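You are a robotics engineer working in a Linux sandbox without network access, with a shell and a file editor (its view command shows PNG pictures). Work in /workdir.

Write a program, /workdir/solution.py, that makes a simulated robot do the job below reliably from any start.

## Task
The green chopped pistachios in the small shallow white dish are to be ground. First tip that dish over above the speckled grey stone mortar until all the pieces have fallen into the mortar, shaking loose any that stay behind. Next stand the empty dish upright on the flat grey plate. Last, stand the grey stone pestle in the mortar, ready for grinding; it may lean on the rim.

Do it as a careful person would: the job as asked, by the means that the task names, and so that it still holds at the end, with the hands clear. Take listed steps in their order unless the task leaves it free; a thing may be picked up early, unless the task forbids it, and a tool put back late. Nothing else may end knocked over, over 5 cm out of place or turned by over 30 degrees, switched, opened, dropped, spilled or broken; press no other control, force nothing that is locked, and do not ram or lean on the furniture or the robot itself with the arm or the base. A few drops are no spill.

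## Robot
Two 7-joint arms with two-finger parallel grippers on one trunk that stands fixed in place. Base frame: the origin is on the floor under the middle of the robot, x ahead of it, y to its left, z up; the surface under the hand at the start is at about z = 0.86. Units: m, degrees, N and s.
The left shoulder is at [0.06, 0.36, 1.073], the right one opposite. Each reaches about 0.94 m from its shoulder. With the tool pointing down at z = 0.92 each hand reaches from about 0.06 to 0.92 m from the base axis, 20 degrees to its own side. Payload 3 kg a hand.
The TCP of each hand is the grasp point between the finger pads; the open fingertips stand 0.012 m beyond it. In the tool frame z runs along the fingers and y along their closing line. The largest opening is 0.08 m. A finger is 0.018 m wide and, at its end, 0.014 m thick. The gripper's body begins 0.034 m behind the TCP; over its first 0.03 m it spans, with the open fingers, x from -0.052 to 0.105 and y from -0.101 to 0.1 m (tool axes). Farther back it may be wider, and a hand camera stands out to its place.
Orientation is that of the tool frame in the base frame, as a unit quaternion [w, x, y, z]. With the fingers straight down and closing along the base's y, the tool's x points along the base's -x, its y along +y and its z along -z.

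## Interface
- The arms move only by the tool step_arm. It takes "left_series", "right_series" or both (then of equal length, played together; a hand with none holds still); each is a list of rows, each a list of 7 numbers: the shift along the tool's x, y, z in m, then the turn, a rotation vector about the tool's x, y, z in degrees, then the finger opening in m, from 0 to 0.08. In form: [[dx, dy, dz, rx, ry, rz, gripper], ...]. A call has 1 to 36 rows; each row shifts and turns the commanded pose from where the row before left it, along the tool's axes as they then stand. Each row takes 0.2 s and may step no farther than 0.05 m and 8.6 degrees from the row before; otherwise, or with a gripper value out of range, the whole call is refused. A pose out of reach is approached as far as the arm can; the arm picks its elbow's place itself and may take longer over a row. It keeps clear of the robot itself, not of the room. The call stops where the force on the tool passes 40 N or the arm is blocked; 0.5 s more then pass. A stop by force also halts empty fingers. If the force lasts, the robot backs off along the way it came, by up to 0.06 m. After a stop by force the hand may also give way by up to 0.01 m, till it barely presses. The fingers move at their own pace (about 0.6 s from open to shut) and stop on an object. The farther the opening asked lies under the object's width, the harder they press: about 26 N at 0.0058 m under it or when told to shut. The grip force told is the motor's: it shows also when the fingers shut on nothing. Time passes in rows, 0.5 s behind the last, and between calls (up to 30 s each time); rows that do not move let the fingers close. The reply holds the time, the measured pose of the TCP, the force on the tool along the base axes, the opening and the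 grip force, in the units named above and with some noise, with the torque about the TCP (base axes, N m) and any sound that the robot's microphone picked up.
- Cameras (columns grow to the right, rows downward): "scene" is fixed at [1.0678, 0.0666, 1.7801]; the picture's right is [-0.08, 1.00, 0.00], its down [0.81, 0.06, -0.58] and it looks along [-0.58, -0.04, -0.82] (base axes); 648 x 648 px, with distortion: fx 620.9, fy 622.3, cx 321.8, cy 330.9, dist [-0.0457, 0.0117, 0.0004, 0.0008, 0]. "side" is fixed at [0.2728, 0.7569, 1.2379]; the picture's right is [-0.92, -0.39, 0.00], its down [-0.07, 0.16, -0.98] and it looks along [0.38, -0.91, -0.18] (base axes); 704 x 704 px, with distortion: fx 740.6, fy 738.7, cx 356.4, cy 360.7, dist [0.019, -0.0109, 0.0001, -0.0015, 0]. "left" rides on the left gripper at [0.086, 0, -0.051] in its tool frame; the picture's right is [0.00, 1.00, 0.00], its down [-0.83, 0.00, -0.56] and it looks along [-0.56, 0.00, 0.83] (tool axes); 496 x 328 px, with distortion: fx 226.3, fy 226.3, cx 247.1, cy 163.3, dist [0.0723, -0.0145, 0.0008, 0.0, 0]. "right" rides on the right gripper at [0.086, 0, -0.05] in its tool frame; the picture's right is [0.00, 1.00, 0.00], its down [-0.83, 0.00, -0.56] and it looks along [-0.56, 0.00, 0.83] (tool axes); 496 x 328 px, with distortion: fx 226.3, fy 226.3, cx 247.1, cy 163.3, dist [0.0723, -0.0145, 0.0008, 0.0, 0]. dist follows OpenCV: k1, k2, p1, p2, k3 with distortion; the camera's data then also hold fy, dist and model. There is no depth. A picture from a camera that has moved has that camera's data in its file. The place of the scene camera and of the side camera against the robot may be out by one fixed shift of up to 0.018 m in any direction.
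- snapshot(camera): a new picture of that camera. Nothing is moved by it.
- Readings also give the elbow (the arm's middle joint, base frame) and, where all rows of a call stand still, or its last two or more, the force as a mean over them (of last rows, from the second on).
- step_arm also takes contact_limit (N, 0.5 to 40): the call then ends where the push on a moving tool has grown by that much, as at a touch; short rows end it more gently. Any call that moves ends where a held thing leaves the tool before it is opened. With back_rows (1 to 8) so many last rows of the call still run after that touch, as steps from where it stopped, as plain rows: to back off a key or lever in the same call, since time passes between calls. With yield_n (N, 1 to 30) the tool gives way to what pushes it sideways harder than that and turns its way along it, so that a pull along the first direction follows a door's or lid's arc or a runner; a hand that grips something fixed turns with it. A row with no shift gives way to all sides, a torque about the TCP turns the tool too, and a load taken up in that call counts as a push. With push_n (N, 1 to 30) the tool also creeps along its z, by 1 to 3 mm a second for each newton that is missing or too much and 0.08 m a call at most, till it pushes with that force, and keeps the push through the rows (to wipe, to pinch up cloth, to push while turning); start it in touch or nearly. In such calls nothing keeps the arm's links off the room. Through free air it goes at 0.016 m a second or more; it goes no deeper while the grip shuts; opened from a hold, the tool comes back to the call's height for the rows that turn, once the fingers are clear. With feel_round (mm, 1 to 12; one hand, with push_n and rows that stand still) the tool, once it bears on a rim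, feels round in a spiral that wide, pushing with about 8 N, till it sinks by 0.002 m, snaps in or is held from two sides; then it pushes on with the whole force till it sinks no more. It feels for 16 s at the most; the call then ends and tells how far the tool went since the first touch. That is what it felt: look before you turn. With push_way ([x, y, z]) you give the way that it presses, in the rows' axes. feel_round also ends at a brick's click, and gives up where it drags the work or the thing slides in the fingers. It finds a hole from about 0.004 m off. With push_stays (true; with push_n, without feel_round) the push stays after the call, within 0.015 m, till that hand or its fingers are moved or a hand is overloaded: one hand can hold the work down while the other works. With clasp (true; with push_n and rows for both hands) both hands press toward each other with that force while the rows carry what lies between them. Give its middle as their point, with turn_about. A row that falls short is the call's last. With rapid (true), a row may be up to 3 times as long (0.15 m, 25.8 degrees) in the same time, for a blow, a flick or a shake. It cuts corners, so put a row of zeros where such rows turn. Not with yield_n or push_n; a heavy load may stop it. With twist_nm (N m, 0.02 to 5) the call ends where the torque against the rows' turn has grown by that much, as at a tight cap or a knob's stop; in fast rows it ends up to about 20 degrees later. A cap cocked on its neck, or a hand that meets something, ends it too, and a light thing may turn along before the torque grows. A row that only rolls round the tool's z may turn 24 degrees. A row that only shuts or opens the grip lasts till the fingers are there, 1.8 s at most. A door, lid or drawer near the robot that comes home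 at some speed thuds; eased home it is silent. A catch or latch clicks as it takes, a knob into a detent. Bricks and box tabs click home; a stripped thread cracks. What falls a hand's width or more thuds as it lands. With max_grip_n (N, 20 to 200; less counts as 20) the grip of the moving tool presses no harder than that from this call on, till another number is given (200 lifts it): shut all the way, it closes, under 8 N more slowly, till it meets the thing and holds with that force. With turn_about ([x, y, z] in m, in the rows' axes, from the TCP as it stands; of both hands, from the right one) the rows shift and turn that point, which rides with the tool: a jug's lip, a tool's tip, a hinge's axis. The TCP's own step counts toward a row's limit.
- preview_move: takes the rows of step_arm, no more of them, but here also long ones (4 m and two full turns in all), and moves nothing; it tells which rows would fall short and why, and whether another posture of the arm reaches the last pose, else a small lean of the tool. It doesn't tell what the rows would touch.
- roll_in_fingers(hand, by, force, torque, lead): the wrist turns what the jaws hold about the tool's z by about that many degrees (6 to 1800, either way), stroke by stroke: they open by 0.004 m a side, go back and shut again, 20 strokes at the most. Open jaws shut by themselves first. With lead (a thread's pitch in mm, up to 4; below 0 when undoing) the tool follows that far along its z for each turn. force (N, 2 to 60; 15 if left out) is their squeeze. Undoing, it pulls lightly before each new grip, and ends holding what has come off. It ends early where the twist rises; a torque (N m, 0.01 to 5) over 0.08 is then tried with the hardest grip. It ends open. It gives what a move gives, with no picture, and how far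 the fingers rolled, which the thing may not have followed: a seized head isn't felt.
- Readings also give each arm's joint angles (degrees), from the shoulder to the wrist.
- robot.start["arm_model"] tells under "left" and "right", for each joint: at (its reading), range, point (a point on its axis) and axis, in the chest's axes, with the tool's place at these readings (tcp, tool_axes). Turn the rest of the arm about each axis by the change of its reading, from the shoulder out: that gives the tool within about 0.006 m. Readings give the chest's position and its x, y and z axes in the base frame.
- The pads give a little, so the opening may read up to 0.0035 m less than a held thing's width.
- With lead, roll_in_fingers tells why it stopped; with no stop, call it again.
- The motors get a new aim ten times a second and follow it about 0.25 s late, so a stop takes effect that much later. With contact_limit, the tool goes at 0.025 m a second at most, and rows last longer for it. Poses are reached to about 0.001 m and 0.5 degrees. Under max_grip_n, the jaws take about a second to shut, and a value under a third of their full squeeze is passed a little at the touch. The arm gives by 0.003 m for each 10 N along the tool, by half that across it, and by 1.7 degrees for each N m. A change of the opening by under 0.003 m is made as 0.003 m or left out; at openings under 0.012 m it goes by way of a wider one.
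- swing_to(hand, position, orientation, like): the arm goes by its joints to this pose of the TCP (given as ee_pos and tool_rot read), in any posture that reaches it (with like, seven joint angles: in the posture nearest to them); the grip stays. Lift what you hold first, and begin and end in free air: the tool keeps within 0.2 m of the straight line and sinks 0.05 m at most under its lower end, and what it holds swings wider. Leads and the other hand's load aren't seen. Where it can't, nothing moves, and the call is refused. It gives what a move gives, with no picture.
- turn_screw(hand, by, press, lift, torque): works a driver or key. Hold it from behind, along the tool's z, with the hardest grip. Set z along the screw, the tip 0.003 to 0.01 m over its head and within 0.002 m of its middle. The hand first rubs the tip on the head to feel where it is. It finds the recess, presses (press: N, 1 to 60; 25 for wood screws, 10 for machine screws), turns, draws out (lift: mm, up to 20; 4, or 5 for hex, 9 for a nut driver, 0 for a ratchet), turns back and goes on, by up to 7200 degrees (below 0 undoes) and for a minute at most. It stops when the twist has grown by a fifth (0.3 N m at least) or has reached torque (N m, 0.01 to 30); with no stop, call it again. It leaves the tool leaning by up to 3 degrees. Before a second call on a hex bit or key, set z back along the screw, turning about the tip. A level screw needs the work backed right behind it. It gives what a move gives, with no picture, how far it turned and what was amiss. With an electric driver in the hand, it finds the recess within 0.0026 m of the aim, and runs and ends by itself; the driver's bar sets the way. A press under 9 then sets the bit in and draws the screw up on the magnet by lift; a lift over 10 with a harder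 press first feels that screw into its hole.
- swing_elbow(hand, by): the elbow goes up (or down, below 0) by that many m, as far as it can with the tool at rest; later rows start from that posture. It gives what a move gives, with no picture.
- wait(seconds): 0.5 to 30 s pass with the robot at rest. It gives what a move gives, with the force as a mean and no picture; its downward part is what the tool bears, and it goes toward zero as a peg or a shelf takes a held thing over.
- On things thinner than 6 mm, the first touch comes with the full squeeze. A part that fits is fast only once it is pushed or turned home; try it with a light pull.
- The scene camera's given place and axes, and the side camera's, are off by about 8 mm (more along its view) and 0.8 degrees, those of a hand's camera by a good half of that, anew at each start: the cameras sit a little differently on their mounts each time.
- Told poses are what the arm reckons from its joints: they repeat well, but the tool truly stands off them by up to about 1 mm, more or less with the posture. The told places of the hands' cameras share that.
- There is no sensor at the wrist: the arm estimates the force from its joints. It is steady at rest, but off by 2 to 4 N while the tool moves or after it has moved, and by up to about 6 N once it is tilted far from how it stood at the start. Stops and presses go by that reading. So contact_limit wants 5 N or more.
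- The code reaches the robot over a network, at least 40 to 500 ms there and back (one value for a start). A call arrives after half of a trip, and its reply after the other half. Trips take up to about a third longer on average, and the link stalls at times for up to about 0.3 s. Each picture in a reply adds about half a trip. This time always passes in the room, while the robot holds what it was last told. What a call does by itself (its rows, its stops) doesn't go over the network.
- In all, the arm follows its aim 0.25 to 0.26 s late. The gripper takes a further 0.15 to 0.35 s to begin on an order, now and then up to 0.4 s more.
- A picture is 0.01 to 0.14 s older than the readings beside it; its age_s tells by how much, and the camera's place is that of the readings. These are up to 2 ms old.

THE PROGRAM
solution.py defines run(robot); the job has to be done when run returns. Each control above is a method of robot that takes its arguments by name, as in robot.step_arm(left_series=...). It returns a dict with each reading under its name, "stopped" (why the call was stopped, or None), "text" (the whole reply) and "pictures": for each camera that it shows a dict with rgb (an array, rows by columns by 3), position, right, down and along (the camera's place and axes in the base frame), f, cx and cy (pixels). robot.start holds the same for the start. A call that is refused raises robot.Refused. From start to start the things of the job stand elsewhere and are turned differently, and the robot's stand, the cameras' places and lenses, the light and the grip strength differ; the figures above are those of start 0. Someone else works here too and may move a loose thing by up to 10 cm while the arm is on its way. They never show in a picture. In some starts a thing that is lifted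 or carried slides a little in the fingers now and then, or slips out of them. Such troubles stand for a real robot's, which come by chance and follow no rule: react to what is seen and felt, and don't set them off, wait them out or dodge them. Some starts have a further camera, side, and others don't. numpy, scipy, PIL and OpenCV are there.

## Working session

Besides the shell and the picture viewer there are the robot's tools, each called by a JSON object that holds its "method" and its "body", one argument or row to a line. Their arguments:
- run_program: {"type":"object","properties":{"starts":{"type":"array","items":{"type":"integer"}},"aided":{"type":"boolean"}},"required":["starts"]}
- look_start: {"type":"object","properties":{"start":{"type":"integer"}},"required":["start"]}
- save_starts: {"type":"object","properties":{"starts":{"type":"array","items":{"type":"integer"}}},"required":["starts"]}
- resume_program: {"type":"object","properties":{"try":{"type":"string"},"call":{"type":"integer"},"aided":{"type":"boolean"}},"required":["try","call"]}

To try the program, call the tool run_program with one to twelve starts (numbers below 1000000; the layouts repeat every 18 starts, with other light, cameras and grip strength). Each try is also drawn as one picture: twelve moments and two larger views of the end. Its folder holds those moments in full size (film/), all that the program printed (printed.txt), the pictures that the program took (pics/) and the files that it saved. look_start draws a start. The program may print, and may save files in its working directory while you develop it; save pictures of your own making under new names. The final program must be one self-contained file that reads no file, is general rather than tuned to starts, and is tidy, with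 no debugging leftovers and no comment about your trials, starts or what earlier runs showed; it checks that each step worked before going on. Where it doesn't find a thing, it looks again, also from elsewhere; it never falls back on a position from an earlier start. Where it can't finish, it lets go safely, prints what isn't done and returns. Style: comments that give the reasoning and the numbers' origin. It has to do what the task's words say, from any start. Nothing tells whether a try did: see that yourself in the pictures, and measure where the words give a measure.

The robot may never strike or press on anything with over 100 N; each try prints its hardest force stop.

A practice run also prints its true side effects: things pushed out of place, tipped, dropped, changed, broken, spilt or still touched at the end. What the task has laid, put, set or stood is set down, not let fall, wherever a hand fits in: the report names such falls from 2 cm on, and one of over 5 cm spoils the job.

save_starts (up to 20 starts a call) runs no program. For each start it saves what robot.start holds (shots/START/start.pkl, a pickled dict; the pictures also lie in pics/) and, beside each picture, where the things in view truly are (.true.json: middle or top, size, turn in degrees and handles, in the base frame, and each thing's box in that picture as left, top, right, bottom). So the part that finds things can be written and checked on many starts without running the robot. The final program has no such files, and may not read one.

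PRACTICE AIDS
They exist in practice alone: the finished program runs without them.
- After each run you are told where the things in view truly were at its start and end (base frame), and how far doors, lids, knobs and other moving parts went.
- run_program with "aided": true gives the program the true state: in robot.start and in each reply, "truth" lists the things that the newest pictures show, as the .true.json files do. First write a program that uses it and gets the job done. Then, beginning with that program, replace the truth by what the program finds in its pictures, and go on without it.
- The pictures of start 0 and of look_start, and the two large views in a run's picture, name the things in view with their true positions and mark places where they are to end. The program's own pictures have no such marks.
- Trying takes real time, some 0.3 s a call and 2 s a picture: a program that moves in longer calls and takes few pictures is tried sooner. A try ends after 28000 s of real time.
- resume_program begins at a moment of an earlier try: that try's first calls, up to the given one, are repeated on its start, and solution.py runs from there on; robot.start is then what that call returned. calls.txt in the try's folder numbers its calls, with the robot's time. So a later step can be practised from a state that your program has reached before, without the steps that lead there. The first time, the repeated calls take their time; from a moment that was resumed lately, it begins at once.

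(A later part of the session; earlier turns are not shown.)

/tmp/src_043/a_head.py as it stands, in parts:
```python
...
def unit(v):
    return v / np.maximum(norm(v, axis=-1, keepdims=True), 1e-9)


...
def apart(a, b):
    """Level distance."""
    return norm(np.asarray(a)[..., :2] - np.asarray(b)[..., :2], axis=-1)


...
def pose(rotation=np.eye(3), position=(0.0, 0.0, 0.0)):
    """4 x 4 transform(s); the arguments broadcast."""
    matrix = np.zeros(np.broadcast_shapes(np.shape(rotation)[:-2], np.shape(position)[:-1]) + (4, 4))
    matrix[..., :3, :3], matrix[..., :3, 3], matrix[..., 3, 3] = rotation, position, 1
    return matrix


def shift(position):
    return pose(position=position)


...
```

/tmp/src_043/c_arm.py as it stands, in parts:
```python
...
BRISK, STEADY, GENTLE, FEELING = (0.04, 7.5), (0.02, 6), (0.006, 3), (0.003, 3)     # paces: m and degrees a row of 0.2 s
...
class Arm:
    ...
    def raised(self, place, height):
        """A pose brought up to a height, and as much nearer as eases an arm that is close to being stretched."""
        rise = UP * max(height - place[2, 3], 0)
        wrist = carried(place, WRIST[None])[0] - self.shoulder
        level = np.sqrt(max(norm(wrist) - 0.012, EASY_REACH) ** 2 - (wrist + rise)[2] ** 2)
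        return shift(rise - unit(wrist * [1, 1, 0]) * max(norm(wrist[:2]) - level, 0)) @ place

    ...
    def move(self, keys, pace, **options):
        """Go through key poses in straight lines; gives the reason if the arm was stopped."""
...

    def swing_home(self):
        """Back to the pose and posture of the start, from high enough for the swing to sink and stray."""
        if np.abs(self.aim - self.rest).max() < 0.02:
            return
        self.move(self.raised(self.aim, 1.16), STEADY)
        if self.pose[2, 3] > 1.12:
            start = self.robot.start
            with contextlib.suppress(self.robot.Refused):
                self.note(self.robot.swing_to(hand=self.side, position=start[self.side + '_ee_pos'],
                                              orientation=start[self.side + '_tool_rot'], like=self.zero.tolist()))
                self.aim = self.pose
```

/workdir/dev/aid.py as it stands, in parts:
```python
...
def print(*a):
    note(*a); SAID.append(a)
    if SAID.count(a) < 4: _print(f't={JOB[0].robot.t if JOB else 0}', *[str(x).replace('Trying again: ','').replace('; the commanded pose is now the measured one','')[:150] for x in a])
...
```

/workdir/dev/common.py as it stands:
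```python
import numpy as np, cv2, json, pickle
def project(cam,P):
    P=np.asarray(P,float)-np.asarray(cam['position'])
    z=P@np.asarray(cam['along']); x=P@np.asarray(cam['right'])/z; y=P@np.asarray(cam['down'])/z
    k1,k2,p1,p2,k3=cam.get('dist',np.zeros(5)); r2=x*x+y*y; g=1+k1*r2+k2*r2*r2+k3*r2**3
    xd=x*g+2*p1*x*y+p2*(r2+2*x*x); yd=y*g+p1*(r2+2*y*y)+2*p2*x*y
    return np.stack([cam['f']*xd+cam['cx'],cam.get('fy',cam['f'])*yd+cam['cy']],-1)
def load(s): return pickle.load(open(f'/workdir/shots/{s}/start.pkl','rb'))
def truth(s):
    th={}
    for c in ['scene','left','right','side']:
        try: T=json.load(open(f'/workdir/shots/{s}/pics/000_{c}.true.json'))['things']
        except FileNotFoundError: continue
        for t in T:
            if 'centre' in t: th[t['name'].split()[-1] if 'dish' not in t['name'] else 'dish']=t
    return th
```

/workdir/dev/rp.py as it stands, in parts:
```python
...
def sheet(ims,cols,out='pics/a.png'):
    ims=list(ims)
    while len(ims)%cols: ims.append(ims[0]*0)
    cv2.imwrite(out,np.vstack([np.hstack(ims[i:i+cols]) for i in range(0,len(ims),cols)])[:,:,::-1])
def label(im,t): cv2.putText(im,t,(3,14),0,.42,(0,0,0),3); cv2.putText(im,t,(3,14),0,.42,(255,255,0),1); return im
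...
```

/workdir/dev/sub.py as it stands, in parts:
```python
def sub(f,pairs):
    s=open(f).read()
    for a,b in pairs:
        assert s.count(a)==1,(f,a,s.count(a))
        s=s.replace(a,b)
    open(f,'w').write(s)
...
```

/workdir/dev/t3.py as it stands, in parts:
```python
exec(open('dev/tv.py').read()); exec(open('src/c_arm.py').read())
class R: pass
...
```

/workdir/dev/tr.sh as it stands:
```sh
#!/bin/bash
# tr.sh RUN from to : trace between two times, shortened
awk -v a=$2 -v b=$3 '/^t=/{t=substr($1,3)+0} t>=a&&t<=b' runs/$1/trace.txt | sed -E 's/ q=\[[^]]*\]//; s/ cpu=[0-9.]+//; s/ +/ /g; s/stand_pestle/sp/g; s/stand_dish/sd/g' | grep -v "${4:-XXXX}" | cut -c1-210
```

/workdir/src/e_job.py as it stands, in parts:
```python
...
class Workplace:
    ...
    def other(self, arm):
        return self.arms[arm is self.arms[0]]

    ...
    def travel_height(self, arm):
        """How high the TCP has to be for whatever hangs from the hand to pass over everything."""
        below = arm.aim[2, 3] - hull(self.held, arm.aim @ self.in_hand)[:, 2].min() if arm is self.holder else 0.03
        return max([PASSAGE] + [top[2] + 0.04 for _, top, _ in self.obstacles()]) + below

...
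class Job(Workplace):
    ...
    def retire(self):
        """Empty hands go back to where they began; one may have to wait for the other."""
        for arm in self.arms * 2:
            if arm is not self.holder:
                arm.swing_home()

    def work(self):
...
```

View /workdir/runs/044_start83/film.png

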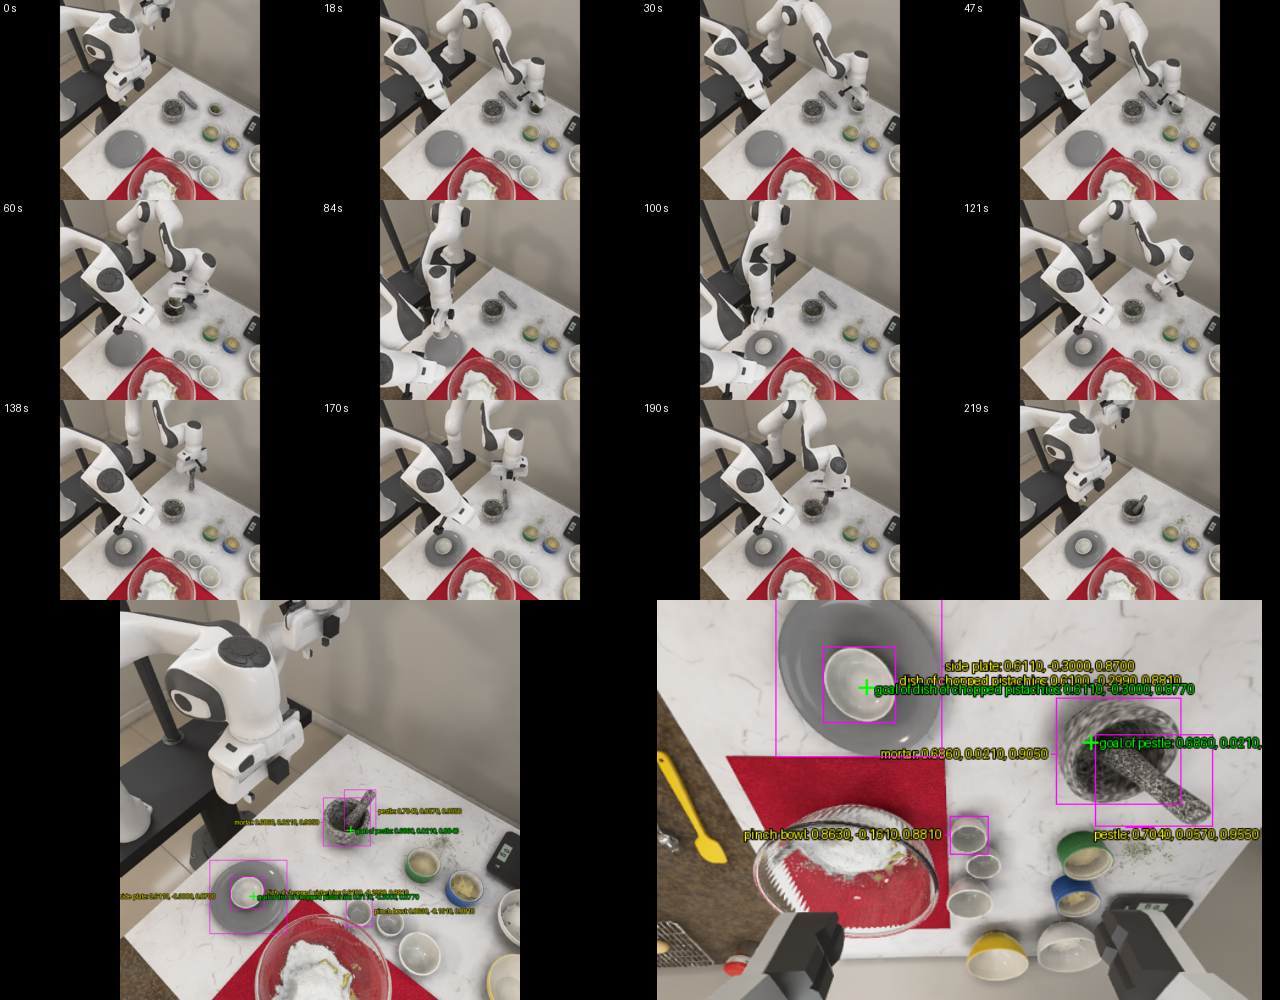

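```bash
cd /workdir; export OMP_NUM_THREADS=1; dev/tr.sh 044_start83 49 62 "find \|preview" | cut -c1-200 | head -20; cat > dev/e10.py <<'E'
exec(open('dev/rp.py').read())
L=pickle.load(open(sys.argv[1]+'/log.pkl','rb'))
sheet([label(L[int(i)]['picture']['rgb'].copy(),f"#{i} t={L[int(i)]['t']}") for i in sys.argv[2:]],3)
E
python3 dev/e10.py runs/044_start83 3 4 6 8 9 10; cat dev/exp_tilt.py | head -70
```

```text
t=49.5 l better_pinch<take<pour n=5 p=[0.8259, 0.2392, 0.8894] w=0.0178 G=0.0 F=[-1.8, -1.1, -0.7] 
t=50.9 l grip<better_pinch<take<pour n=1 p=[0.8257, 0.24, 0.8894] w=0.0042 G=18.6 F=[-1.9, -1.0, 0.4] 
t=52.5 l take<pour n=5 p=[0.8257, 0.2401, 0.92] w=0.0042 G=17.8 F=[-1.3, -1.2, -0.8] held err=[ 0.8 -0.9 -0.2] tilt=0 
 held dish #11 q=1.00 err=[ 0.9 -0.9 -0.3] moved=[-0.2 0. 0.1]
t=55.4 r stand_by<set_out<carry<pour n=9 p=[0.6841, -0.2228, 1.1755] w=0.08 G=0.2 F=[1.4, 0.5, 0.3] 
t=60.5 l set_out<carry<pour n=22 p=[0.7206, 0.0567, 1.015] w=0.0042 G=18.7 F=[-1.7, -1.2, -0.4] held err=[-0. -1.3 0.4] tilt=0 
 held dish #12 q=1.00 err=[-1.7 -0.6 0.5] moved=[0.8 0. 0. ]
def run(robot):
    TRUTH.clear(); LOG.clear(); CALLS.clear(); JOB.clear(); SAID.clear()
    robot = Proxy(robot); job = Job(robot); out = []; job.survey()
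    Workplace.find = lambda self, name, view, near: (true_pose(name), 1.0)
    a = job.arms[0]
    def room_grip():
        home = true_pose('dish'); job.at['dish'] = home
        grips = YAWS[:, 0] @ BY_RIM.grips[0], YAWS[:, 0] @ BY_RIM.grips[len(BY_RIM.grips) // 2]
        best = None
        for g in (BY_RIM.grips[0], BY_RIM.grips[3]):
            fr = home @ YAWS[:, 0]
            paths = np.array([[f @ g @ back(.135), f @ g, shift(UP * .03) @ tilted(f, 30) @ g] for f in fr])
            c = job.rate(a, paths, .018, 'dish')
            if best is None or c.min() < best[0]: best = c.min(), fr[c.argmin()], g, paths[c.argmin()]
        return best
    def tilted(f, angle): return f @ shift(X * -DISH_R) @ spin(Y, -angle) @ shift(X * DISH_R)
    c, frame, grip, path = room_grip(); home = frame.copy()
    if not np.isfinite(c): return _print('no grip')
    job.set_out([(0, a, path)]); a.grip(.018); R = frame[:3, :3]; sign = 1; total = 0
    def look():
        a.move(pose(R, true_pose('dish')[:3, 3]) @ grip @ back(.13), STEADY)
        v = job.view(a); d = pose(R, true_pose('dish')[:3, 3]); LOG.clear()
        g = lattice(np.arange(-.1, .16, .001), np.arange(-.1, .1, .001)); r = norm(g, axis=1)
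        P = carried(d, np.c_[g, np.where(r < .04, -.02, -.0285)]); seen, green = v.sample(P, v.green)
        through = v.through(carried(d, heading(np.arange(0., 360, 10)) * DISH_R), 1).sample(P)[0]
        inside = green * through; outside = green * seen * ~through
        return dict(pic=v.rgb.astype(np.uint8), ins=inside.sum(), out=outside.sum(), cx=1e3 * (inside @ g[:, 0]) / max(inside.sum(), 1))
    first = last = look(); out.append(dict(k=-1, **last))
    try:
        for k in range(N):
            force, angle = PLAN[k % len(PLAN)]
            if TRUTH['dish']['tilt'] > 10 or apart(TRUTH['dish']['centre'], home[:3, 3]) > .05 or last['ins'] < .6 * first['ins']: break
            for attempt in range(3):
                f = pose(R, true_pose('dish')[:3, 3]); tool = f @ grip
                if norm((tool - a.aim)[:3, 3]) > .012: a.move([a.aim @ back(.04), tool @ back(.04), tool], STEADY)
                elif norm((tool - a.aim)[:3, 3]) > .0012: a.move(tool, STEADY)
                a.grip(0.0, max_grip_n=force)
                if .0037 < a.width < .0055 or attempt == 2: break
                a.grip(.018)
                if a.width and attempt == 0: sign = -np.sign(twist(R @ home[:3, :3].T) + 1e-3); R = turn(UP, sign * FLAT / 2) @ R
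                else: R = turn(UP, -sign * FLAT / 4) @ R
            w0 = a.width; up = shift(UP * .03) @ tilted(f, angle) @ grip
            def state(): return np.r_[1e3 * a.width, 1e3 * ((inv(a.pose) @ np.r_[TRUTH['dish']['centre'], 1])[2] - carried(inv(grip), CENTRE['dish'][None])[0, 2]), TRUTH['dish']['tilt']]
            rec = [state()]; a.move(up, (.006, 6)); rec.append(state())
            event = abs(rec[1][1] - rec[0][1]) > 3 or a.width < .001 or a.width > w0 + .001
            if event: a.play(a.aim[None]); rec.append(state())
            drift = ((home - f)[:3, 3] * [1, 1, 0]).clip(-.001, .001)
            if a.width > .001: a.move(shift(UP * 1e-3 * (max(rec[-1][1] - rec[0][1], 0) if event else 0) + drift) @ tool, (.008, 7))
            a.grip(.018)
            if event or k % 12 == 11:
                now = look(); out.append(dict(k=k, force=force, angle=angle, event=event, rec=np.array(rec), before={x: last[x] for x in ('ins', 'out', 'cx')}, **now)); last = now
            CALLS.clear()
    finally:
        pickle.dump(out, open('tilts.pkl', 'wb')); _print(k, 'lifts', sum(o.get('event', 0) for o in out), 'events')
```

View /workdir/pics/a.png

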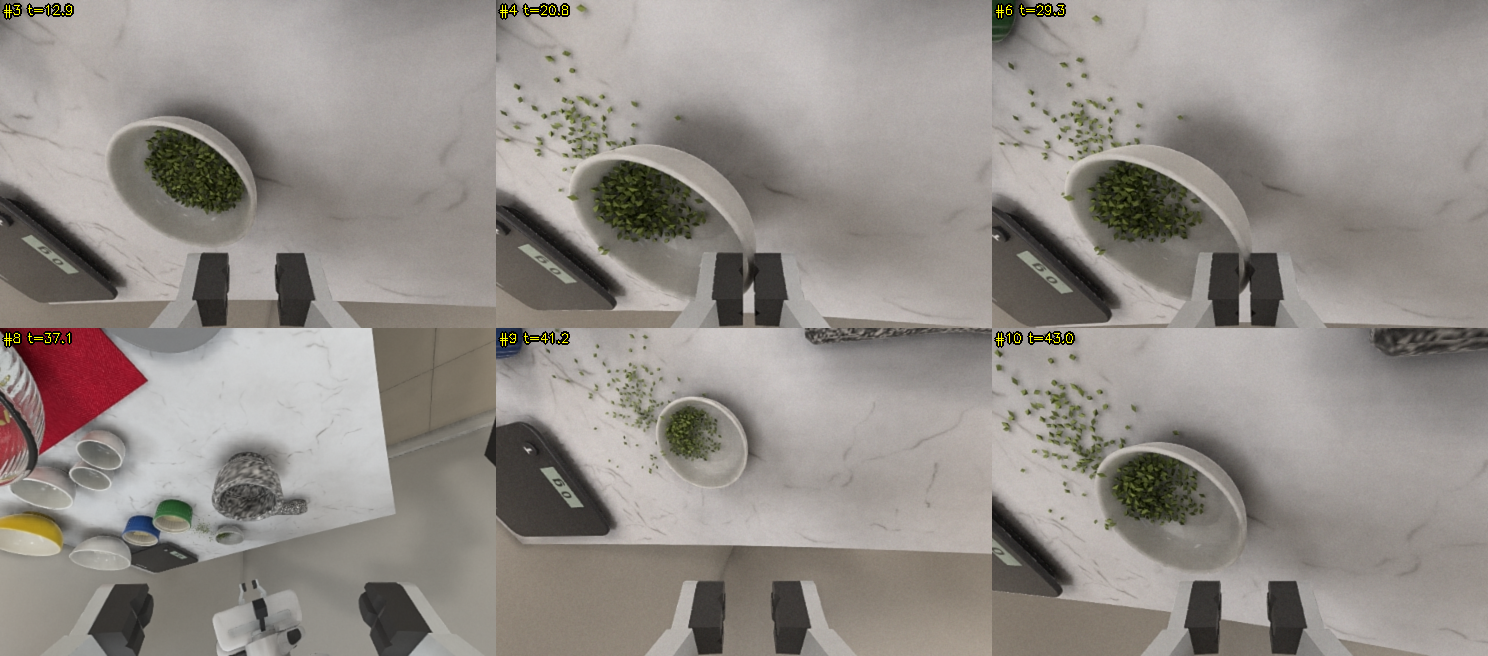

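```bash
cd /workdir; export OMP_NUM_THREADS=1; ls dev runs | tr '\n' ' ' | sed 's/S_start[0-9]* //g' | fold -w 200 | grep -o "[a-z_0-9]*\.\(py\|sh\)" | tr '\n' ' '; echo; head -5 dev/exp_tilt.py; cat > dev/e11.py <<'E'
import pickle,glob,numpy as np
np.set_printoptions(precision=1,suppress=True,linewidth=150)
rows=[]
for r in sorted(glob.glob('runs/042*')):
    try: O=pickle.load(open(r+'/tilts.pkl','rb'))
    except Exception as e: continue
    for o in O:
        if o.get('event') and o['angle']==0:
            rec=o['rec']; rows.append((o['force'],rec[-1,1]-rec[0,1],rec[0,0],rec[1,0],rec[-1,0],rec[1,2],rec[-1,2],o['out']-o['before']['out'],o['cx']-o['before']['cx'],int(r.split('start')[1])))
rows=np.array(sorted(rows)); print('force slide w0 w1 w2 tilt1 tilt2 out dcx start'); print(rows)
E
python3 dev/e11.py
```

```text
aid.py an33.py an42.py common.py drops.py ds.py e1.py e10.py e2.py e3.py e4.py e5.py e6.py e7.py e8.py e9.py eh.py em.sh ev.py exp.sh exp_drop.py exp_lean.py exp_lift.py exp_sag.py exp_slide.py xp_tilt.py fake.py feat.py fing.py flip.py hd.py hp.py hv.py hz.py inm.py lib0.py lm.py mkshots.py mont.py pair.py pf.py pg.py prof.py rp.py sc.py sk.py sl.py sub.py t1.py t2.py t3.py tfind.py tpad.py tr.sh tv.py tx.py 
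def run(robot):
    TRUTH.clear(); LOG.clear(); CALLS.clear(); JOB.clear(); SAID.clear()
    robot = Proxy(robot); job = Job(robot); out = []; job.survey()
    Workplace.find = lambda self, name, view, near: (true_pose(name), 1.0)
    a = job.arms[0]
force slide w0 w1 w2 tilt1 tilt2 out dcx start
[[  20.  -129.4    0.     0.     0.     0.     0.     0.6   -0.1   83. ]
 [  20.     5.3    4.     3.7    3.7    1.     1.     0.     6.8    7. ]
 [  20.     6.9    4.5    4.2    4.2    1.     1.     0.3    5.6   56. ]
 [  20.     7.3    4.6    4.6    4.2    1.     1.    45.9   18.3   15. ]
 [  20.     8.2    4.6    4.2    4.2    3.     3.    -0.5   -4.1   15. ]
 [  20.     8.6    4.5    4.2    4.2    2.     2.    -0.1    1.8   56. ]
 [  20.     8.9    4.6    4.2    4.2    3.     3.    -1.9   -0.2   15. ]
 [  20.     9.     4.2    3.9    3.9    2.     2.    -0.     9.7   56. ]
 [  20.     9.6    4.2    3.8    3.8    4.     4.     4.7    0.3   15. ]
 [  20.    10.3    4.     7.7    3.7   19.     3.     0.    38.3    7. ]
 [  20.    12.2    4.5    4.2    4.2    5.     5.     0.1   27.4   56. ]
 [  20.    13.     3.8    3.4    3.4    8.     8.    76.6    0.7   15. ]
 [  20.    13.7    4.2    3.6    3.6    6.     6.    -0.1    1.9   56. ]
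 [  20.    14.3    4.6    4.6    4.6   12.    12.   -43.7    2.8   15. ]
 [  20.    17.7    4.3    4.3    4.3   13.    13.     0.2    0.2   83. ]
 [  20.    19.     4.2    4.2    4.2   21.    21.   -13.1    5.5   15. ]
 [  20.    21.1    4.6    4.3    4.3   20.    20.    -0.2    2.    83. ]]
```

```bash
cd /workdir; export OMP_NUM_THREADS=1; cat dev/exp.sh; cat dev/exp_sag.py; cat dev/an42.py | head -30; ls -d runs/04[02]* runs/03[23]* | tr '\n' ' '; sed -n '/^def find_dish/,/^def fit_held_pestle/p' src/b_vision.py
```

```text
#!/bin/bash
# exp.sh file params
cd /workdir; ./build.sh truth >/dev/null; sed "s/PARAMS/$2/" dev/$1 >> solution.py

def run(robot):
    TRUTH.clear(); LOG.clear(); CALLS.clear(); JOB.clear(); SAID.clear()
    robot = Proxy(robot); job = Job(robot); out = []; job.survey(); home = true_pose('dish')
    Workplace.find = lambda self, name, view, near: (true_pose(name), 1.0)
    for _ in range(3):
        try: job.take(BY_RIM, lambda arm, grip: job.outlook(arm, 'dish', grip, 'mortar', pourings())); break
        except Trouble as t: job.recover(t)
    a = job.holder; grip = inv(job.as_taken); a.move(job.way_up[2], GENTLE); a.grip(.018)
    frame = job.way_up[2] @ job.as_taken; events = 0
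    try:
        for k in range(N):
            if TRUTH['dish']['tilt'] > 10 or apart(TRUTH['dish']['centre'], home[:3, 3]) > .05: break
            tool = pose(frame[:3, :3], true_pose('dish')[:3, 3]) @ grip
            if norm((tool - a.aim)[:3, 3]) > .002: a.move([a.aim @ back(.04), tool @ back(.04), tool], STEADY)
            a.grip(0.0, max_grip_n=200); w0 = a.width
            def state(): return np.r_[robot.t, 1e3 * a.width, 1e3 * ((inv(a.pose) @ np.r_[TRUTH['dish']['centre'], 1])[2] - carried(job.as_taken, CENTRE['dish'][None])[0, 2]), TRUTH['dish']['tilt']]
            rec = [state()]
            a.move(shift(UP * .03) @ tool, GENTLE); rec.append(state())
            while a.width > w0 + .0008 and len(rec) < 8:
                rep = _take(robot.wait(seconds=.5)); robot.t = rep['t']; a.note(rep); rec.append(state())
            events += abs(rec[-1][2] - rec[0][2]) > 3
            if len(rec) > 2: _print(k, ' '.join('%.1fs:w%.1f,z%.0f,t%.0f' % tuple(r - [rec[1][0], 0, 0, 0]) for r in rec))
            if a.width > .001: a.move(shift(UP * (.875 - TRUTH['dish']['centre'][2]) + ((home - true_pose('dish'))[:3, 3] * [1, 1, 0]).clip(-.001, .001)) @ a.aim, (.01, 3))
            a.grip(.018); out.append(np.array(rec))
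    finally:
        pickle.dump(out, open('sags.pkl', 'wb')); _print(len(out), 'lifts', events, 'events')
import pickle, sys, numpy as np, cv2, glob
from scipy import ndimage
def count(rgb):
    f=rgb.astype(np.float32); L=np.log(cv2.GaussianBlur(f.mean(2),(0,0),.7)+20); bh=cv2.morphologyEx(L,cv2.MORPH_BLACKHAT,np.ones((7,7)))
    B=np.log(cv2.GaussianBlur(f,(0,0),.8)+12); t=B[...,1]-B[...,2]; bg=cv2.medianBlur(t,5); bg=ndimage.median_filter(t,15); Lb=ndimage.median_filter(L,15)
    pk=(bh==ndimage.maximum_filter(bh,3))&(bh>.12)&(t-bg>.045)&(np.abs(bg-np.median(t))<.06)&(Lb>np.median(L)-.35)
    big=cv2.morphologyEx((t-np.median(t)>.18).astype(np.uint8),cv2.MORPH_OPEN,np.ones((5,5))); pk&=cv2.dilate(big,np.ones((15,15)))==0
    yy,xx=np.mgrid[:pk.shape[0],:pk.shape[1]]; pk&=(yy<215)&(np.abs(xx-247)<190)
    return pk
ims=[]; S={}
for run in sorted(r for p in sys.argv[1].split() for r in glob.glob(f'runs/{p}_start*')):
    try: out = pickle.load(open(run + '/tilts.pkl', 'rb'))
    except Exception: continue
    n0=None; line=[]
    for o in out:
        pk=count(o['pic']); n=pk.sum()
        if o['k']>=0: line.append(f"{n}"+(f"({o['angle']}{'d' if o['rec'][-1][0]<1 else ''})" if o['event'] else ''))
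        if o.get('event'):
            S.setdefault((o['force'],o['angle']),[]).append(int(n-n0))
            im = cv2.resize(o['pic'][20:230, 110:390], None, fx=0.75, fy=0.75, interpolation=cv2.INTER_AREA).copy()
            cv2.putText(im, f"{run.split('start')[1]}:{o['k']} {o['force']}N {o['angle']}{'d' if o['rec'][-1][0]<1 else ''} n{n}", (3, 14), 0, 0.45, (255, 0, 0), 1)
            if len(sys.argv)>2 and run.split('start')[1] in sys.argv[2].split(): ims.append(im)
        n0=n
    print(run[5:],' '.join(line))
for k,v in sorted(S.items()): print(k,len(v),'events',sorted(v)[::-1][:10])
ims=ims[:48]
while len(ims) % 8: ims.append(np.zeros_like(ims[0]))
if ims: cv2.imwrite('pics/a.png', np.vstack([np.hstack(ims[i:i+8]) for i in range(0, len(ims), 8)])[..., ::-1])
runs/032_start56 runs/032_start7 runs/033_start56 runs/033_start7 runs/040_start56 runs/040_start6 runs/040_start7 runs/040_start83 runs/042_start15 runs/042_start56 runs/042_start7 runs/042_start83 def find_dish(view, near, filled, base):
    """The upright dish, standing so high over the table.  While it is sure to be filled, that tells it from the bowls."""
    def heap(xy, _):
        seen, green = view.sample(on_table(xy, base + 0.011)[:, None] + 0.026 * SCATTER, view.green)
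        seen_round, grey = view.sample(on_table(xy, base + DISH_H)[:, None] + heading(np.arange(0.0, 360, 20)) * 0.046, view.grey)
        return view.share(green, seen) * view.share(grey, seen_round)

    def rim(xy, coarse):
        """A line that is brighter than both the shaded inner wall and what lies outside."""
        centres = on_table(xy, base + DISH_H)
        points, normals = circle(view, centres, UP, DISH_R - 0.0006, 48)
        seen, inner, outer = across(view, points, normals, 0.002 * coarse + 0.0025 + view.pixel(points), view.light)
        _, crest, grey = view.sample(points, view.light, view.grey)
        line = view.share((np.tanh((crest - inner) / 0.05) + np.tanh((crest - outer) / 0.05)) / 2 * grey, seen)
        if filled:
            return line
        seen, inside, grey, green = view.sample(centres[:, None] + 0.033 * SCATTER, view.light, view.grey, view.green)
        white = ramp(np.abs(inside - np.median(crest, 1, keepdims=True)), 0.45, 0.3) * grey
        return line * view.share(np.maximum(white, green), seen)

    if not filled:
        xy, line = search(rim, places(0.003, near), (0.001, 0.001), 3, spacing=0.006)
        return shift(on_table(xy, base + DISH_H)), line / 0.38
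    xy, green = search(heap, places(0.01, near), (0.005, 0.005), 2)
    xy, line = search(rim, places(0.002, xy, 0.024), (0.001, 0.001), 3, spacing=0.006)
    return shift(on_table(xy, base + DISH_H)), min(green / 0.4, line / 0.3)


def fit_held_dish(view, tool, as_taken):
    """The dish's pose in the tool frame: it may have slid along or across the pads, or tilted about the pinch."""
    def poses(fits):
        return shift(fits[:, :2] @ [X, UP]) @ spin(Y, fits[:, 2]) @ as_taken

    def edges(fits, coarse):
        """The outline, against any background, and the rim's edge over the darker inside."""
        placed, width = tool @ poses(fits), 0.001 * coarse + 0.0006
        seen, rise = step_across(view, *round_outline(view, placed, DISH_RINGS, 60)[:2], width, view.light)
        outline = np.mean(np.tanh(np.abs(rise) / 0.1) * seen, 1)
        seen, rise = step_across(view, *circle(view, placed[:, :3, 3], placed[:, :3, 2], DISH_R - 0.002, 60), width, view.light)
        return outline + np.mean(np.tanh(rise / 0.1) * seen, 1) - 0.015 * np.abs(fits[:, 2])

    guesses = lattice(np.linspace(-0.008, 0.008, 9), np.linspace(-0.004, 0.012, 11), [-6, 0, 6])
    return poses(search(edges, guesses, (0.001, 0.001, 2), 3, spacing=0.002)[0][None])[0]


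def fit_held_pestle(view, tool, as_taken):
```

```bash
cd /workdir; dev/tr.sh 044_start2 165 200 "find \|preview" | cut -c1-150; dev/tr.sh 044_start2 60 175 "find \|held \|pieces" | grep -o "^t=[0-9.]* r .*p=\[[^]]*\]\|preview.*" | cut -c1-150; grep "^t=.* r " runs/044_start2/trace.txt | grep -o "q=\[[^]]*\]" | tail -8 | tr '\n' ' '
```

```text
t=165.5 l sp n=12 p=[0.5844, 0.0215, 1.0326] w=0.0272 G=36.8 F=[2.9, 1.6, -0.8] held err=[ -2.5 -10.5 -0.6] tilt=114 PES r=44 z=110 az=-103 ln=18 lz=-
t=168.1 l lower<sp n=10 p=[0.5857, 0.0267, 1.0176] w=0.0272 G=36.2 F=[2.2, -1.7, -0.5] held err=[ -2.5 -10.5 -0.7] tilt=115 PES r=39 z=95 az=-103 ln=1
t=169.9 l grip<release<sp n=1 p=[0.5857, 0.0266, 1.0179] w=0.0563 G=0.1 F=[2.4, -1.4, 1.7] PES r=40 z=95 az=-103 ln=20 lz=-101 
t=171.7 l release<sp n=5 p=[0.5806, 0.0082, 1.0641] w=0.0563 G=0.1 F=[2.1, 0.6, 0.8] PES r=40 z=95 az=-103 ln=20 lz=-101 
t=172.9 l release<sp n=2 p=[0.5807, 0.0082, 1.099] w=0.0563 G=0.0 F=[1.9, -0.7, 1.6] PES r=40 z=95 az=-103 ln=20 lz=-101 
t=175.1 l swing_home<retire<inspect n=4 p=[0.5808, 0.0086, 1.1145] w=0.0563 G=0.0 F=[1.6, -0.4, 1.3] PES r=40 z=95 az=-103 ln=20 lz=-101 
t=176.1 r swing_home<retire<inspect n=1 p=[0.7167, -0.1143, 1.1746] w=0.0801 G=0.0 F=[0.9, -1.7, 1.8] PES r=40 z=95 az=-103 ln=20 lz=-101 
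swing refused it found no way there; nothing moved
swing refused it found no way there; nothing moved
t=177.4 l swing_home<retire<inspect n=3 p=[0.5809, 0.0088, 1.1145] w=0.0563 G=0.0 F=[2.9, -0.2, 0.4] PES r=40 z=95 az=-103 ln=20 lz=-101 
t=178.9 r swing_home<retire<inspect n=1 p=[0.7035, -0.1183, 1.175] w=0.0801 G=0.0 F=[1.1, -1.0, -1.0] PES r=40 z=95 az=-103 ln=20 lz=-101 
swing refused it found no way there; nothing moved
swing refused it found no way there; nothing moved
t=185.3 l stand_by<set_out<locate n=18 p=[0.3796, 0.4796, 1.2225] w=0.0563 G=0.0 F=[0.5, -2.1, 2.2] PES r=40 z=95 az=-103 ln=20 lz=-101 
t=188.4 r set_out<locate n=10 p=[0.655, -0.3881, 1.1351] w=0.0801 G=0.1 F=[0.8, 0.4, -0.3] PES r=40 z=95 az=-103 ln=20 lz=-101 
t=194.0 swing left None
t=195.2 r swing_home<retire n=2 p=[0.6551, -0.3881, 1.1607] w=0.0801 G=0.1 F=[0.5, -1.5, 0.6] PES r=40 z=95 az=-103 ln=20 lz=-101 
t=199.1 swing right None
The job is done.
t=124.3 r stand_by<set_out<take<sp n=9 p=[0.6076, -0.1445, 1.1746]
t=152.1 r stand_by<set_out<carry<sp n=10 p=[0.7282, -0.1112, 1.1751]
q=[ 14   0   3 105  17  71 -79] q=[   0    8   -9  104   19   72 -106] q=[ 13   1   4 104  17  71 -78] q=[  12   38    7   48   12   98 -101] q=[   9   34   11   56   11   94 -101] q=[ -2  31  27  63   3  91 -98] q=[-21   7  16 101  11  74 -98] q=[-21   7  16  97  10  77 -98] 
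```

```bash
cd /workdir; grep -E "^t=(168.1|171.7|172.9|175.1|185.3) " runs/044_start2/trace.txt | grep -o "q=\[[^]]*\]"; python3 - <<'E'
import sys; sys.path.insert(0,'dev'); from common import load
print(load(2)['arm_model']['left']['range'])
E
grep -c "swing refused" runs/04[134]*/trace.txt runs/03[46]*/trace.txt 2>/dev/null | grep -v ":0"; tail -n 8 runs/044_start2/calls.txt | cut -c1-200
```

```text
q=[ 21  22  20  98 -28  74 -54]
q=[ 22  21  21  92 -27  80 -55]
q=[ 23  20  21  89 -26  84 -57]
q=[ 23  20  21  87 -26  86 -58]
q=[-11 -39  -7 132  -4  87 -16]
[[-164.0, 164.0], [-99.0, 99.0], [-164.0, 164.0], [6.0, 174.0], [-164.0, 164.0], [-33.0, 179.0], [-209.0, 119.0]]
runs/044_start2/trace.txt:4
113 189.8 s snapshot
114 190.5 s snapshot
115 190.9 s snapshot
116 191.6 s snapshot
117 192.0 s snapshot
118 194.0 s swing_to
119 195.2 s step_arm
120 199.1 s swing_to
```

```bash
cd /workdir; cat > /tmp/p3.py <<'E'
exec(open('dev/sub.py').read())
sub('src/c_arm.py',[
('''        """Back to the pose and posture of the start, from high enough for the swing to sink and stray."""
        if np.abs(self.aim - self.rest).max() < 0.02:
            return
        self.move(self.raised(self.aim, 1.16), STEADY)
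        if self.pose[2, 3] > 1.12:
''','''        """Back to the pose and posture of the start, from high enough for the swing to sink and stray."""
        if not self.at_home():
            self.move(self.raised(self.aim, 1.16), STEADY)
        if not self.at_home() and self.pose[2, 3] > 1.12:
'''),
('''    def swing_home(self):
''','''    def at_home(self):
        return np.abs(self.aim - self.rest).max() < 0.02

    def swing_home(self):
'''),
])
sub('src/e_job.py',[
('''        """Empty hands go back to where they began; one may have to wait for the other."""
        for arm in self.arms * 2:
            if arm is not self.holder:
                arm.swing_home()
''','''        """Empty hands go back to where they began; where they hinder each other, they first draw apart."""
        for arm in self.arms * 2:
            if arm is not self.holder:
                arm.swing_home()
                if not arm.at_home() and arm.aim[2, 3] > self.travel_height(arm):
                    arm.move(shift(0.1 * unit((arm.aim - self.other(arm).aim)[:3, 3] * [1, 1, 0])) @ arm.aim, STEADY)
'''),
])
E
python3 /tmp/p3.py; ./build.sh log; rm -rf /tmp/src_045; cp -r src /tmp/src_045
```

```text
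1695 solution.py
```

{"method": "run_program", "body": {
  "starts": [100,101,102,103,104,105,106,107,108,109,110,111],
  "aided": true
}}

```text
start 100: the program ran to its end; ended at 153 s after 100 calls; force stops 0; side effects: none; picture: runs/045_start100/film.png
truly, at the start (base frame, m): dish of chopped pistachios middle [0.922, 0.275, 0.875], turned -134.0 degrees; mortar middle [0.543, -0.009, 0.905], turned 126.0 degrees; side plate middle [0.572, -0.285, 0.87], turned -156.0 degrees; pestle middle [0.694, 0.042, 0.879], turned 91.0 degrees; mortar top [0.543, -0.009, 0.884], turned 126.0 degrees
truly, at the end (base frame, m): dish of chopped pistachios middle [0.569, -0.28, 0.881], turned 148.0 degrees; mortar middle [0.543, -0.009, 0.905], turned 126.0 degrees; side plate middle [0.572, -0.285, 0.87], turned -156.0 degrees; pestle middle [0.543, -0.044, 0.956], turned 90.0 degrees; mortar top [0.543, -0.009, 0.884], turned 126.0 degrees
truly, parts that move: kitchen scale tare button slides from 0 (shut) to 2 (open) mm: -0 at the start, -0 to -0 on the way, -0 at the end; utensil drawer slides from 0 (shut) to 340 (open) mm: 0 at the start, 0 to 0 on the way, 0 at the end
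t=150.2 The job is done.
pestle lean 22 radial 35

start 101: the program ran to its end; ended at 224 s after 165 calls; force stops 0; side effects: none; picture: runs/045_start101/film.png
truly, at the start (base frame, m): dish of chopped pistachios middle [0.861, 0.221, 0.875], turned -135.0 degrees; mortar middle [0.686, 0.021, 0.905], turned 170.0 degrees; side plate middle [0.611, -0.3, 0.87], turned 88.0 degrees; pestle middle [0.692, 0.172, 0.879], turned 168.0 degrees; mortar top [0.686, 0.021, 0.884], turned 170.0 degrees
truly, at the end (base frame, m): dish of chopped pistachios middle [0.612, -0.298, 0.881], turned -124.0 degrees; mortar middle [0.686, 0.021, 0.905], turned 170.0 degrees; side plate middle [0.611, -0.3, 0.87], turned 88.0 degrees; pestle middle [0.716, 0.039, 0.956], turned -150.0 degrees; mortar top [0.686, 0.021, 0.884], turned 170.0 degrees
truly, parts that move: kitchen scale tare button slides from 0 (shut) to 2 (open) mm: -0 at the start, -0 to -0 on the way, -0 at the end; utensil drawer slides from 0 (shut) to 340 (open) mm: 0 at the start, 0 to 0 on the way, 0 at the end
t=26.4 the dish has shifted in the fingers.
t=41.9 the left arm stopped: stopped in row 6 (left hand): the held thing left the tool.
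t=68.9 the right arm stopped: stopped in row 5 (right hand): the held thing left the tool.
t=168.4 the pestle is no longer where it was.
t=175.9 the pestle is no longer where it was.
t=222.5 Not done: some pistachios lie on the table.
pestle lean 22 radial 35

start 102: the program ran to its end; ended at 265 s after 163 calls; force stops 0; side effects: none; picture: runs/045_start102/film.png
truly, at the start (base frame, m): dish of chopped pistachios middle [0.923, 0.226, 0.875], turned 108.0 degrees; mortar middle [0.762, 0.055, 0.905], turned -61.0 degrees; side plate middle [0.598, -0.368, 0.87], turned 101.0 degrees; pestle middle [0.717, 0.338, 0.879], turned -13.0 degrees; mortar top [0.762, 0.055, 0.884], turned -61.0 degrees
truly, at the end (base frame, m): dish of chopped pistachios middle [0.592, -0.367, 0.881], turned 146.0 degrees; mortar middle [0.762, 0.055, 0.905], turned -61.0 degrees; side plate middle [0.598, -0.368, 0.87], turned 101.0 degrees; pestle middle [0.723, 0.043, 0.954], turned 14.0 degrees; mortar top [0.762, 0.055, 0.884], turned -61.0 degrees
truly, parts that move: kitchen scale tare button slides from 0 (shut) to 2 (open) mm: -0 at the start, -0 to -0 on the way, -0 at the end; utensil drawer slides from 0 (shut) to 340 (open) mm: 0 at the start, 0 to 0 on the way, 0 at the end
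t=29.2 the left arm stopped: stopped in row 6 (left hand): the held thing left the tool.
t=62.9 the dish has shifted in the fingers.
t=265.2 Not done: some pistachios lie on the table.
pestle lean 27 radial 41

start 103: the program ran to its end; ended at 222 s after 128 calls; force stops 0; side effects: none; picture: runs/045_start103/film.png
truly, at the start (base frame, m): dish of chopped pistachios middle [0.801, 0.288, 0.875], turned 100.0 degrees; mortar middle [0.671, 0.025, 0.905], turned -119.0 degrees; side plate middle [0.63, -0.246, 0.87], turned 18.0 degrees; pestle middle [0.603, 0.384, 0.879], turned 120.0 degrees; mortar top [0.671, 0.025, 0.884], turned -119.0 degrees
truly, at the end (base frame, m): dish of chopped pistachios middle [0.631, -0.242, 0.881], turned -47.0 degrees; mortar middle [0.671, 0.025, 0.905], turned -119.0 degrees; side plate middle [0.63, -0.246, 0.87], turned 18.0 degrees; pestle middle [0.642, -0.003, 0.955], turned 45.0 degrees; mortar top [0.671, 0.025, 0.884], turned -119.0 degrees
truly, parts that move: utensil drawer slides from 0 (shut) to 340 (open) mm: 0 at the start, 0 to 0 on the way, 0 at the end; kitchen scale tare button slides from 0 (shut) to 2 (open) mm: -0 at the start, -0 to -0 on the way, -0 at the end
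t=115.2 the pestle does not show where it was.
t=217.0 The job is done.
pestle lean 24 radial 40

start 104: the program ran to its end; ended at 154 s after 92 calls; force stops 0; side effects: none; picture: runs/045_start104/film.png
truly, at the start (base frame, m): dish of chopped pistachios middle [0.709, 0.114, 0.875], turned -4.0 degrees; mortar middle [0.558, 0.146, 0.905], turned -168.0 degrees; side plate middle [0.537, -0.203, 0.87], turned 105.0 degrees; pestle middle [0.661, 0.326, 0.879], turned -13.0 degrees; mortar top [0.558, 0.146, 0.884], turned -168.0 degrees; mixing bowl middle [0.85, -0.25, 0.919], turned -90.0 degrees; pinch bowl middle [0.813, -0.061, 0.881], turned -90.0 degrees
truly, at the end (base frame, m): dish of chopped pistachios middle [0.537, -0.201, 0.881], turned 173.0 degrees; mortar middle [0.558, 0.146, 0.905], turned -168.0 degrees; side plate middle [0.537, -0.203, 0.87], turned 105.0 degrees; pestle middle [0.597, 0.135, 0.954], turned 164.0 degrees; mortar top [0.558, 0.146, 0.884], turned -168.0 degrees; mixing bowl middle [0.85, -0.25, 0.919], turned -90.0 degrees; pinch bowl middle [0.813, -0.061, 0.881], turned -90.0 degrees
truly, parts that move: utensil drawer slides from 0 (shut) to 340 (open) mm: 0 at the start, 0 to 0 on the way, 0 at the end; kitchen scale tare button slides from 0 (shut) to 2 (open) mm: -0 at the start, -0 to -0 on the way, -0 at the end
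t=149.7 The job is done.
pestle lean 27 radial 41

start 105: the program ran to its end; ended at 181 s after 125 calls; force stops 0; side effects: none; picture: runs/045_start105/film.png
truly, at the start (base frame, m): dish of chopped pistachios middle [0.907, 0.287, 0.875], turned -47.0 degrees; mortar middle [0.787, 0.108, 0.905], turned 20.0 degrees; side plate middle [0.601, -0.173, 0.87], turned -136.0 degrees; pestle middle [0.597, 0.374, 0.879], turned 107.0 degrees; mortar top [0.787, 0.108, 0.884], turned 20.0 degrees
truly, at the end (base frame, m): dish of chopped pistachios middle [0.603, -0.171, 0.881], turned -110.0 degrees; mortar middle [0.787, 0.108, 0.905], turned 20.0 degrees; side plate middle [0.601, -0.173, 0.87], turned -136.0 degrees; pestle middle [0.752, 0.088, 0.955], turned 29.0 degrees; mortar top [0.787, 0.108, 0.884], turned 20.0 degrees
truly, parts that move: kitchen scale tare button slides from 0 (shut) to 2 (open) mm: -0 at the start, -0 to -0 on the way, -0 at the end; utensil drawer slides from 0 (shut) to 340 (open) mm: 0 at the start, 0 to 0 on the way, 0 at the end
t=114.9 the left arm stopped: stopped in row 6 (left hand): the held thing left the tool.
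t=180.5 The job is done.
pestle lean 24 radial 40

start 106: the program ran to its end; ended at 262 s after 168 calls; force stops 0; side effects: pistachio dish tipped; pistachio dish was dropped, not set down; picture: runs/045_start106/film.png
truly, at the start (base frame, m): dish of chopped pistachios middle [0.769, 0.018, 0.875], turned -91.0 degrees; mortar middle [0.608, 0.159, 0.905], turned -170.0 degrees; side plate middle [0.482, -0.375, 0.87], turned 76.0 degrees; pestle middle [0.722, 0.216, 0.879], turned 95.0 degrees; mortar top [0.608, 0.159, 0.884], turned -170.0 degrees
truly, at the end (base frame, m): dish of chopped pistachios middle [0.658, 0.033, 0.875], turned 72.0 degrees; mortar middle [0.608, 0.159, 0.905], turned -170.0 degrees; side plate middle [0.482, -0.375, 0.87], turned 76.0 degrees; pestle middle [0.722, 0.216, 0.879], turned 95.0 degrees; mortar top [0.608, 0.159, 0.884], turned -170.0 degrees
truly, parts that move: kitchen scale tare button slides from 0 (shut) to 2 (open) mm: -0 at the start, -0 to -0 on the way, -0 at the end; utensil drawer slides from 0 (shut) to 340 (open) mm: 0 at the start, 0 to 0 on the way, 0 at the end
t=36.5 the dish has shifted in the fingers.
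t=91.0 there is no way for the hand to its next place.
t=99.4 the left arm stopped: stopped in row 15 (left hand): the held thing left the tool.
t=125.8 the dish does not show where it was.
t=163.5 the dish does not show where it was.
t=177.2 the dish does not show where it was.
t=256.8 there is no way for the hand to its next place.
t=261.9 there is no way for the hand to its next place.
t=261.9 Giving up: too many steps went wrong.
t=261.9 Not done: the dish is not on the plate; the pestle does not stand in the mortar.
pestle lean 116 radial 127

start 107: the program ran to its end; ended at 229 s after 143 calls; force stops 0; side effects: none; picture: runs/045_start107/film.png
truly, at the start (base frame, m): dish of chopped pistachios middle [0.781, 0.105, 0.875], turned 132.0 degrees; mortar middle [0.605, 0.083, 0.905], turned -164.0 degrees; side plate middle [0.547, -0.174, 0.87], turned 100.0 degrees; pestle middle [0.784, 0.28, 0.879], turned 158.0 degrees; mortar top [0.605, 0.083, 0.884], turned -164.0 degrees
truly, at the end (base frame, m): dish of chopped pistachios middle [0.553, -0.174, 0.881], turned -113.0 degrees; mortar middle [0.605, 0.083, 0.905], turned -164.0 degrees; side plate middle [0.547, -0.174, 0.87], turned 100.0 degrees; pestle middle [0.632, 0.107, 0.955], turned -134.0 degrees; mortar top [0.605, 0.083, 0.884], turned -164.0 degrees
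truly, parts that move: utensil drawer slides from 0 (shut) to 340 (open) mm: 0 at the start, 0 to 0 on the way, 0 at the end; kitchen scale tare button slides from 0 (shut) to 2 (open) mm: -0 at the start, -0 to -0 on the way, -0 at the end
t=35.5 the dish has shifted in the fingers.
t=50.9 the dish has slipped out.
t=134.6 the pestle is no longer where it was.
t=225.6 The job is done.
pestle lean 24 radial 36

start 108: the program ran to its end; ended at 270 s after 197 calls; force stops 0; side effects: none; picture: runs/045_start108/film.png
truly, at the start (base frame, m): dish of chopped pistachios middle [0.782, 0.055, 0.875], turned 9.0 degrees; mortar middle [0.546, 0.083, 0.905], turned 17.0 degrees; side plate middle [0.545, -0.225, 0.87], turned 159.0 degrees; pestle middle [0.776, 0.217, 0.879], turned 166.0 degrees; mortar top [0.546, 0.083, 0.884], turned 17.0 degrees
truly, at the end (base frame, m): dish of chopped pistachios middle [0.547, -0.223, 0.881], turned -89.0 degrees; mortar middle [0.546, 0.083, 0.905], turned 17.0 degrees; side plate middle [0.545, -0.225, 0.87], turned 159.0 degrees; pestle middle [0.526, 0.048, 0.955], turned 59.0 degrees; mortar top [0.546, 0.083, 0.884], turned 17.0 degrees
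truly, parts that move: utensil drawer slides from 0 (shut) to 340 (open) mm: 0 at the start, 0 to 0 on the way, 0 at the end; kitchen scale tare button slides from 0 (shut) to 2 (open) mm: -0 at the start, -0 to -0 on the way, -0 at the end
t=29.1 the dish has shifted in the fingers.
t=73.8 the dish has shifted in the fingers.
t=110.9 the dish has shifted in the fingers.
t=269.0 The job is done.
pestle lean 24 radial 40

start 109: the program ran to its end; ended at 212 s after 165 calls; force stops 0; side effects: none; picture: runs/045_start109/film.png
truly, at the start (base frame, m): dish of chopped pistachios middle [0.902, 0.285, 0.875], turned 21.0 degrees; mortar middle [0.542, 0.06, 0.905], turned -108.0 degrees; side plate middle [0.542, -0.156, 0.87], turned -80.0 degrees; pestle middle [0.706, 0.179, 0.879], turned -96.0 degrees; mortar top [0.542, 0.06, 0.884], turned -108.0 degrees
truly, at the end (base frame, m): dish of chopped pistachios middle [0.545, -0.158, 0.881], turned 60.0 degrees; mortar middle [0.542, 0.06, 0.905], turned -108.0 degrees; side plate middle [0.542, -0.156, 0.87], turned -80.0 degrees; pestle middle [0.542, 0.02, 0.955], turned 89.0 degrees; mortar top [0.542, 0.06, 0.884], turned -108.0 degrees
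truly, parts that move: kitchen scale tare button slides from 0 (shut) to 2 (open) mm: -0 at the start, -0 to -0 on the way, -0 at the end; utensil drawer slides from 0 (shut) to 340 (open) mm: 0 at the start, 0 to 0 on the way, 0 at the end
t=22.9 the dish has shifted in the fingers.
t=59.1 the dish has shifted in the fingers.
t=154.2 the left arm stopped: stopped in row 7 (left hand): the held thing left the tool.
t=200.7 swing refused it found no way there; nothing moved
t=210.6 The job is done.
pestle lean 24 radial 40

start 110: the program ran to its end; ended at 152 s after 103 calls; force stops 0; side effects: none; picture: runs/045_start110/film.png
truly, at the start (base frame, m): dish of chopped pistachios middle [0.871, 0.272, 0.875], turned 4.0 degrees; mortar middle [0.602, 0.093, 0.905], turned 108.0 degrees; side plate middle [0.652, -0.226, 0.87], turned -101.0 degrees; pestle middle [0.581, 0.333, 0.879], turned -28.0 degrees; mortar top [0.602, 0.093, 0.884], turned 108.0 degrees
truly, at the end (base frame, m): dish of chopped pistachios middle [0.653, -0.223, 0.881], turned -87.0 degrees; mortar middle [0.602, 0.093, 0.905], turned 108.0 degrees; side plate middle [0.652, -0.226, 0.87], turned -101.0 degrees; pestle middle [0.571, 0.11, 0.956], turned -30.0 degrees; mortar top [0.602, 0.093, 0.884], turned 108.0 degrees
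truly, parts that move: kitchen scale tare button slides from 0 (shut) to 2 (open) mm: -0 at the start, -0 to -0 on the way, -0 at the end; utensil drawer slides from 0 (shut) to 340 (open) mm: 0 at the start, 0 to 0 on the way, 0 at the end
t=149.9 The job is done.
pestle lean 22 radial 35

start 111: the program ran to its end; ended at 39 s after 22 calls; force stops 0; side effects: none; picture: runs/045_start111/film.png
truly, at the start (base frame, m): dish of chopped pistachios middle [0.85, 0.273, 0.875], turned -162.0 degrees; mortar middle [0.74, 0.001, 0.905], turned -70.0 degrees; side plate middle [0.55, -0.383, 0.87], turned -101.0 degrees; pestle middle [0.555, 0.139, 0.879], turned 59.0 degrees; mortar top [0.74, 0.001, 0.884], turned -70.0 degrees
truly, at the end (base frame, m): dish of chopped pistachios middle [0.85, 0.273, 0.875], turned -162.0 degrees; mortar middle [0.74, 0.001, 0.905], turned -70.0 degrees; side plate middle [0.55, -0.383, 0.87], turned -101.0 degrees; pestle middle [0.555, 0.139, 0.879], turned 59.0 degrees; mortar top [0.74, 0.001, 0.884], turned -70.0 degrees
truly, parts that move: kitchen scale tare button slides from 0 (shut) to 2 (open) mm: -0 at the start, -0 to -0 on the way, -0 at the end; utensil drawer slides from 0 (shut) to 340 (open) mm: 0 at the start, 0 to 0 on the way, 0 at the end
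t=28.1 Giving up: the plate cannot be found.
t=39.0 Not done: the dish is not empty; the dish is not on the plate; the pestle does not stand in the mortar.
pestle lean 116 radial 231
```

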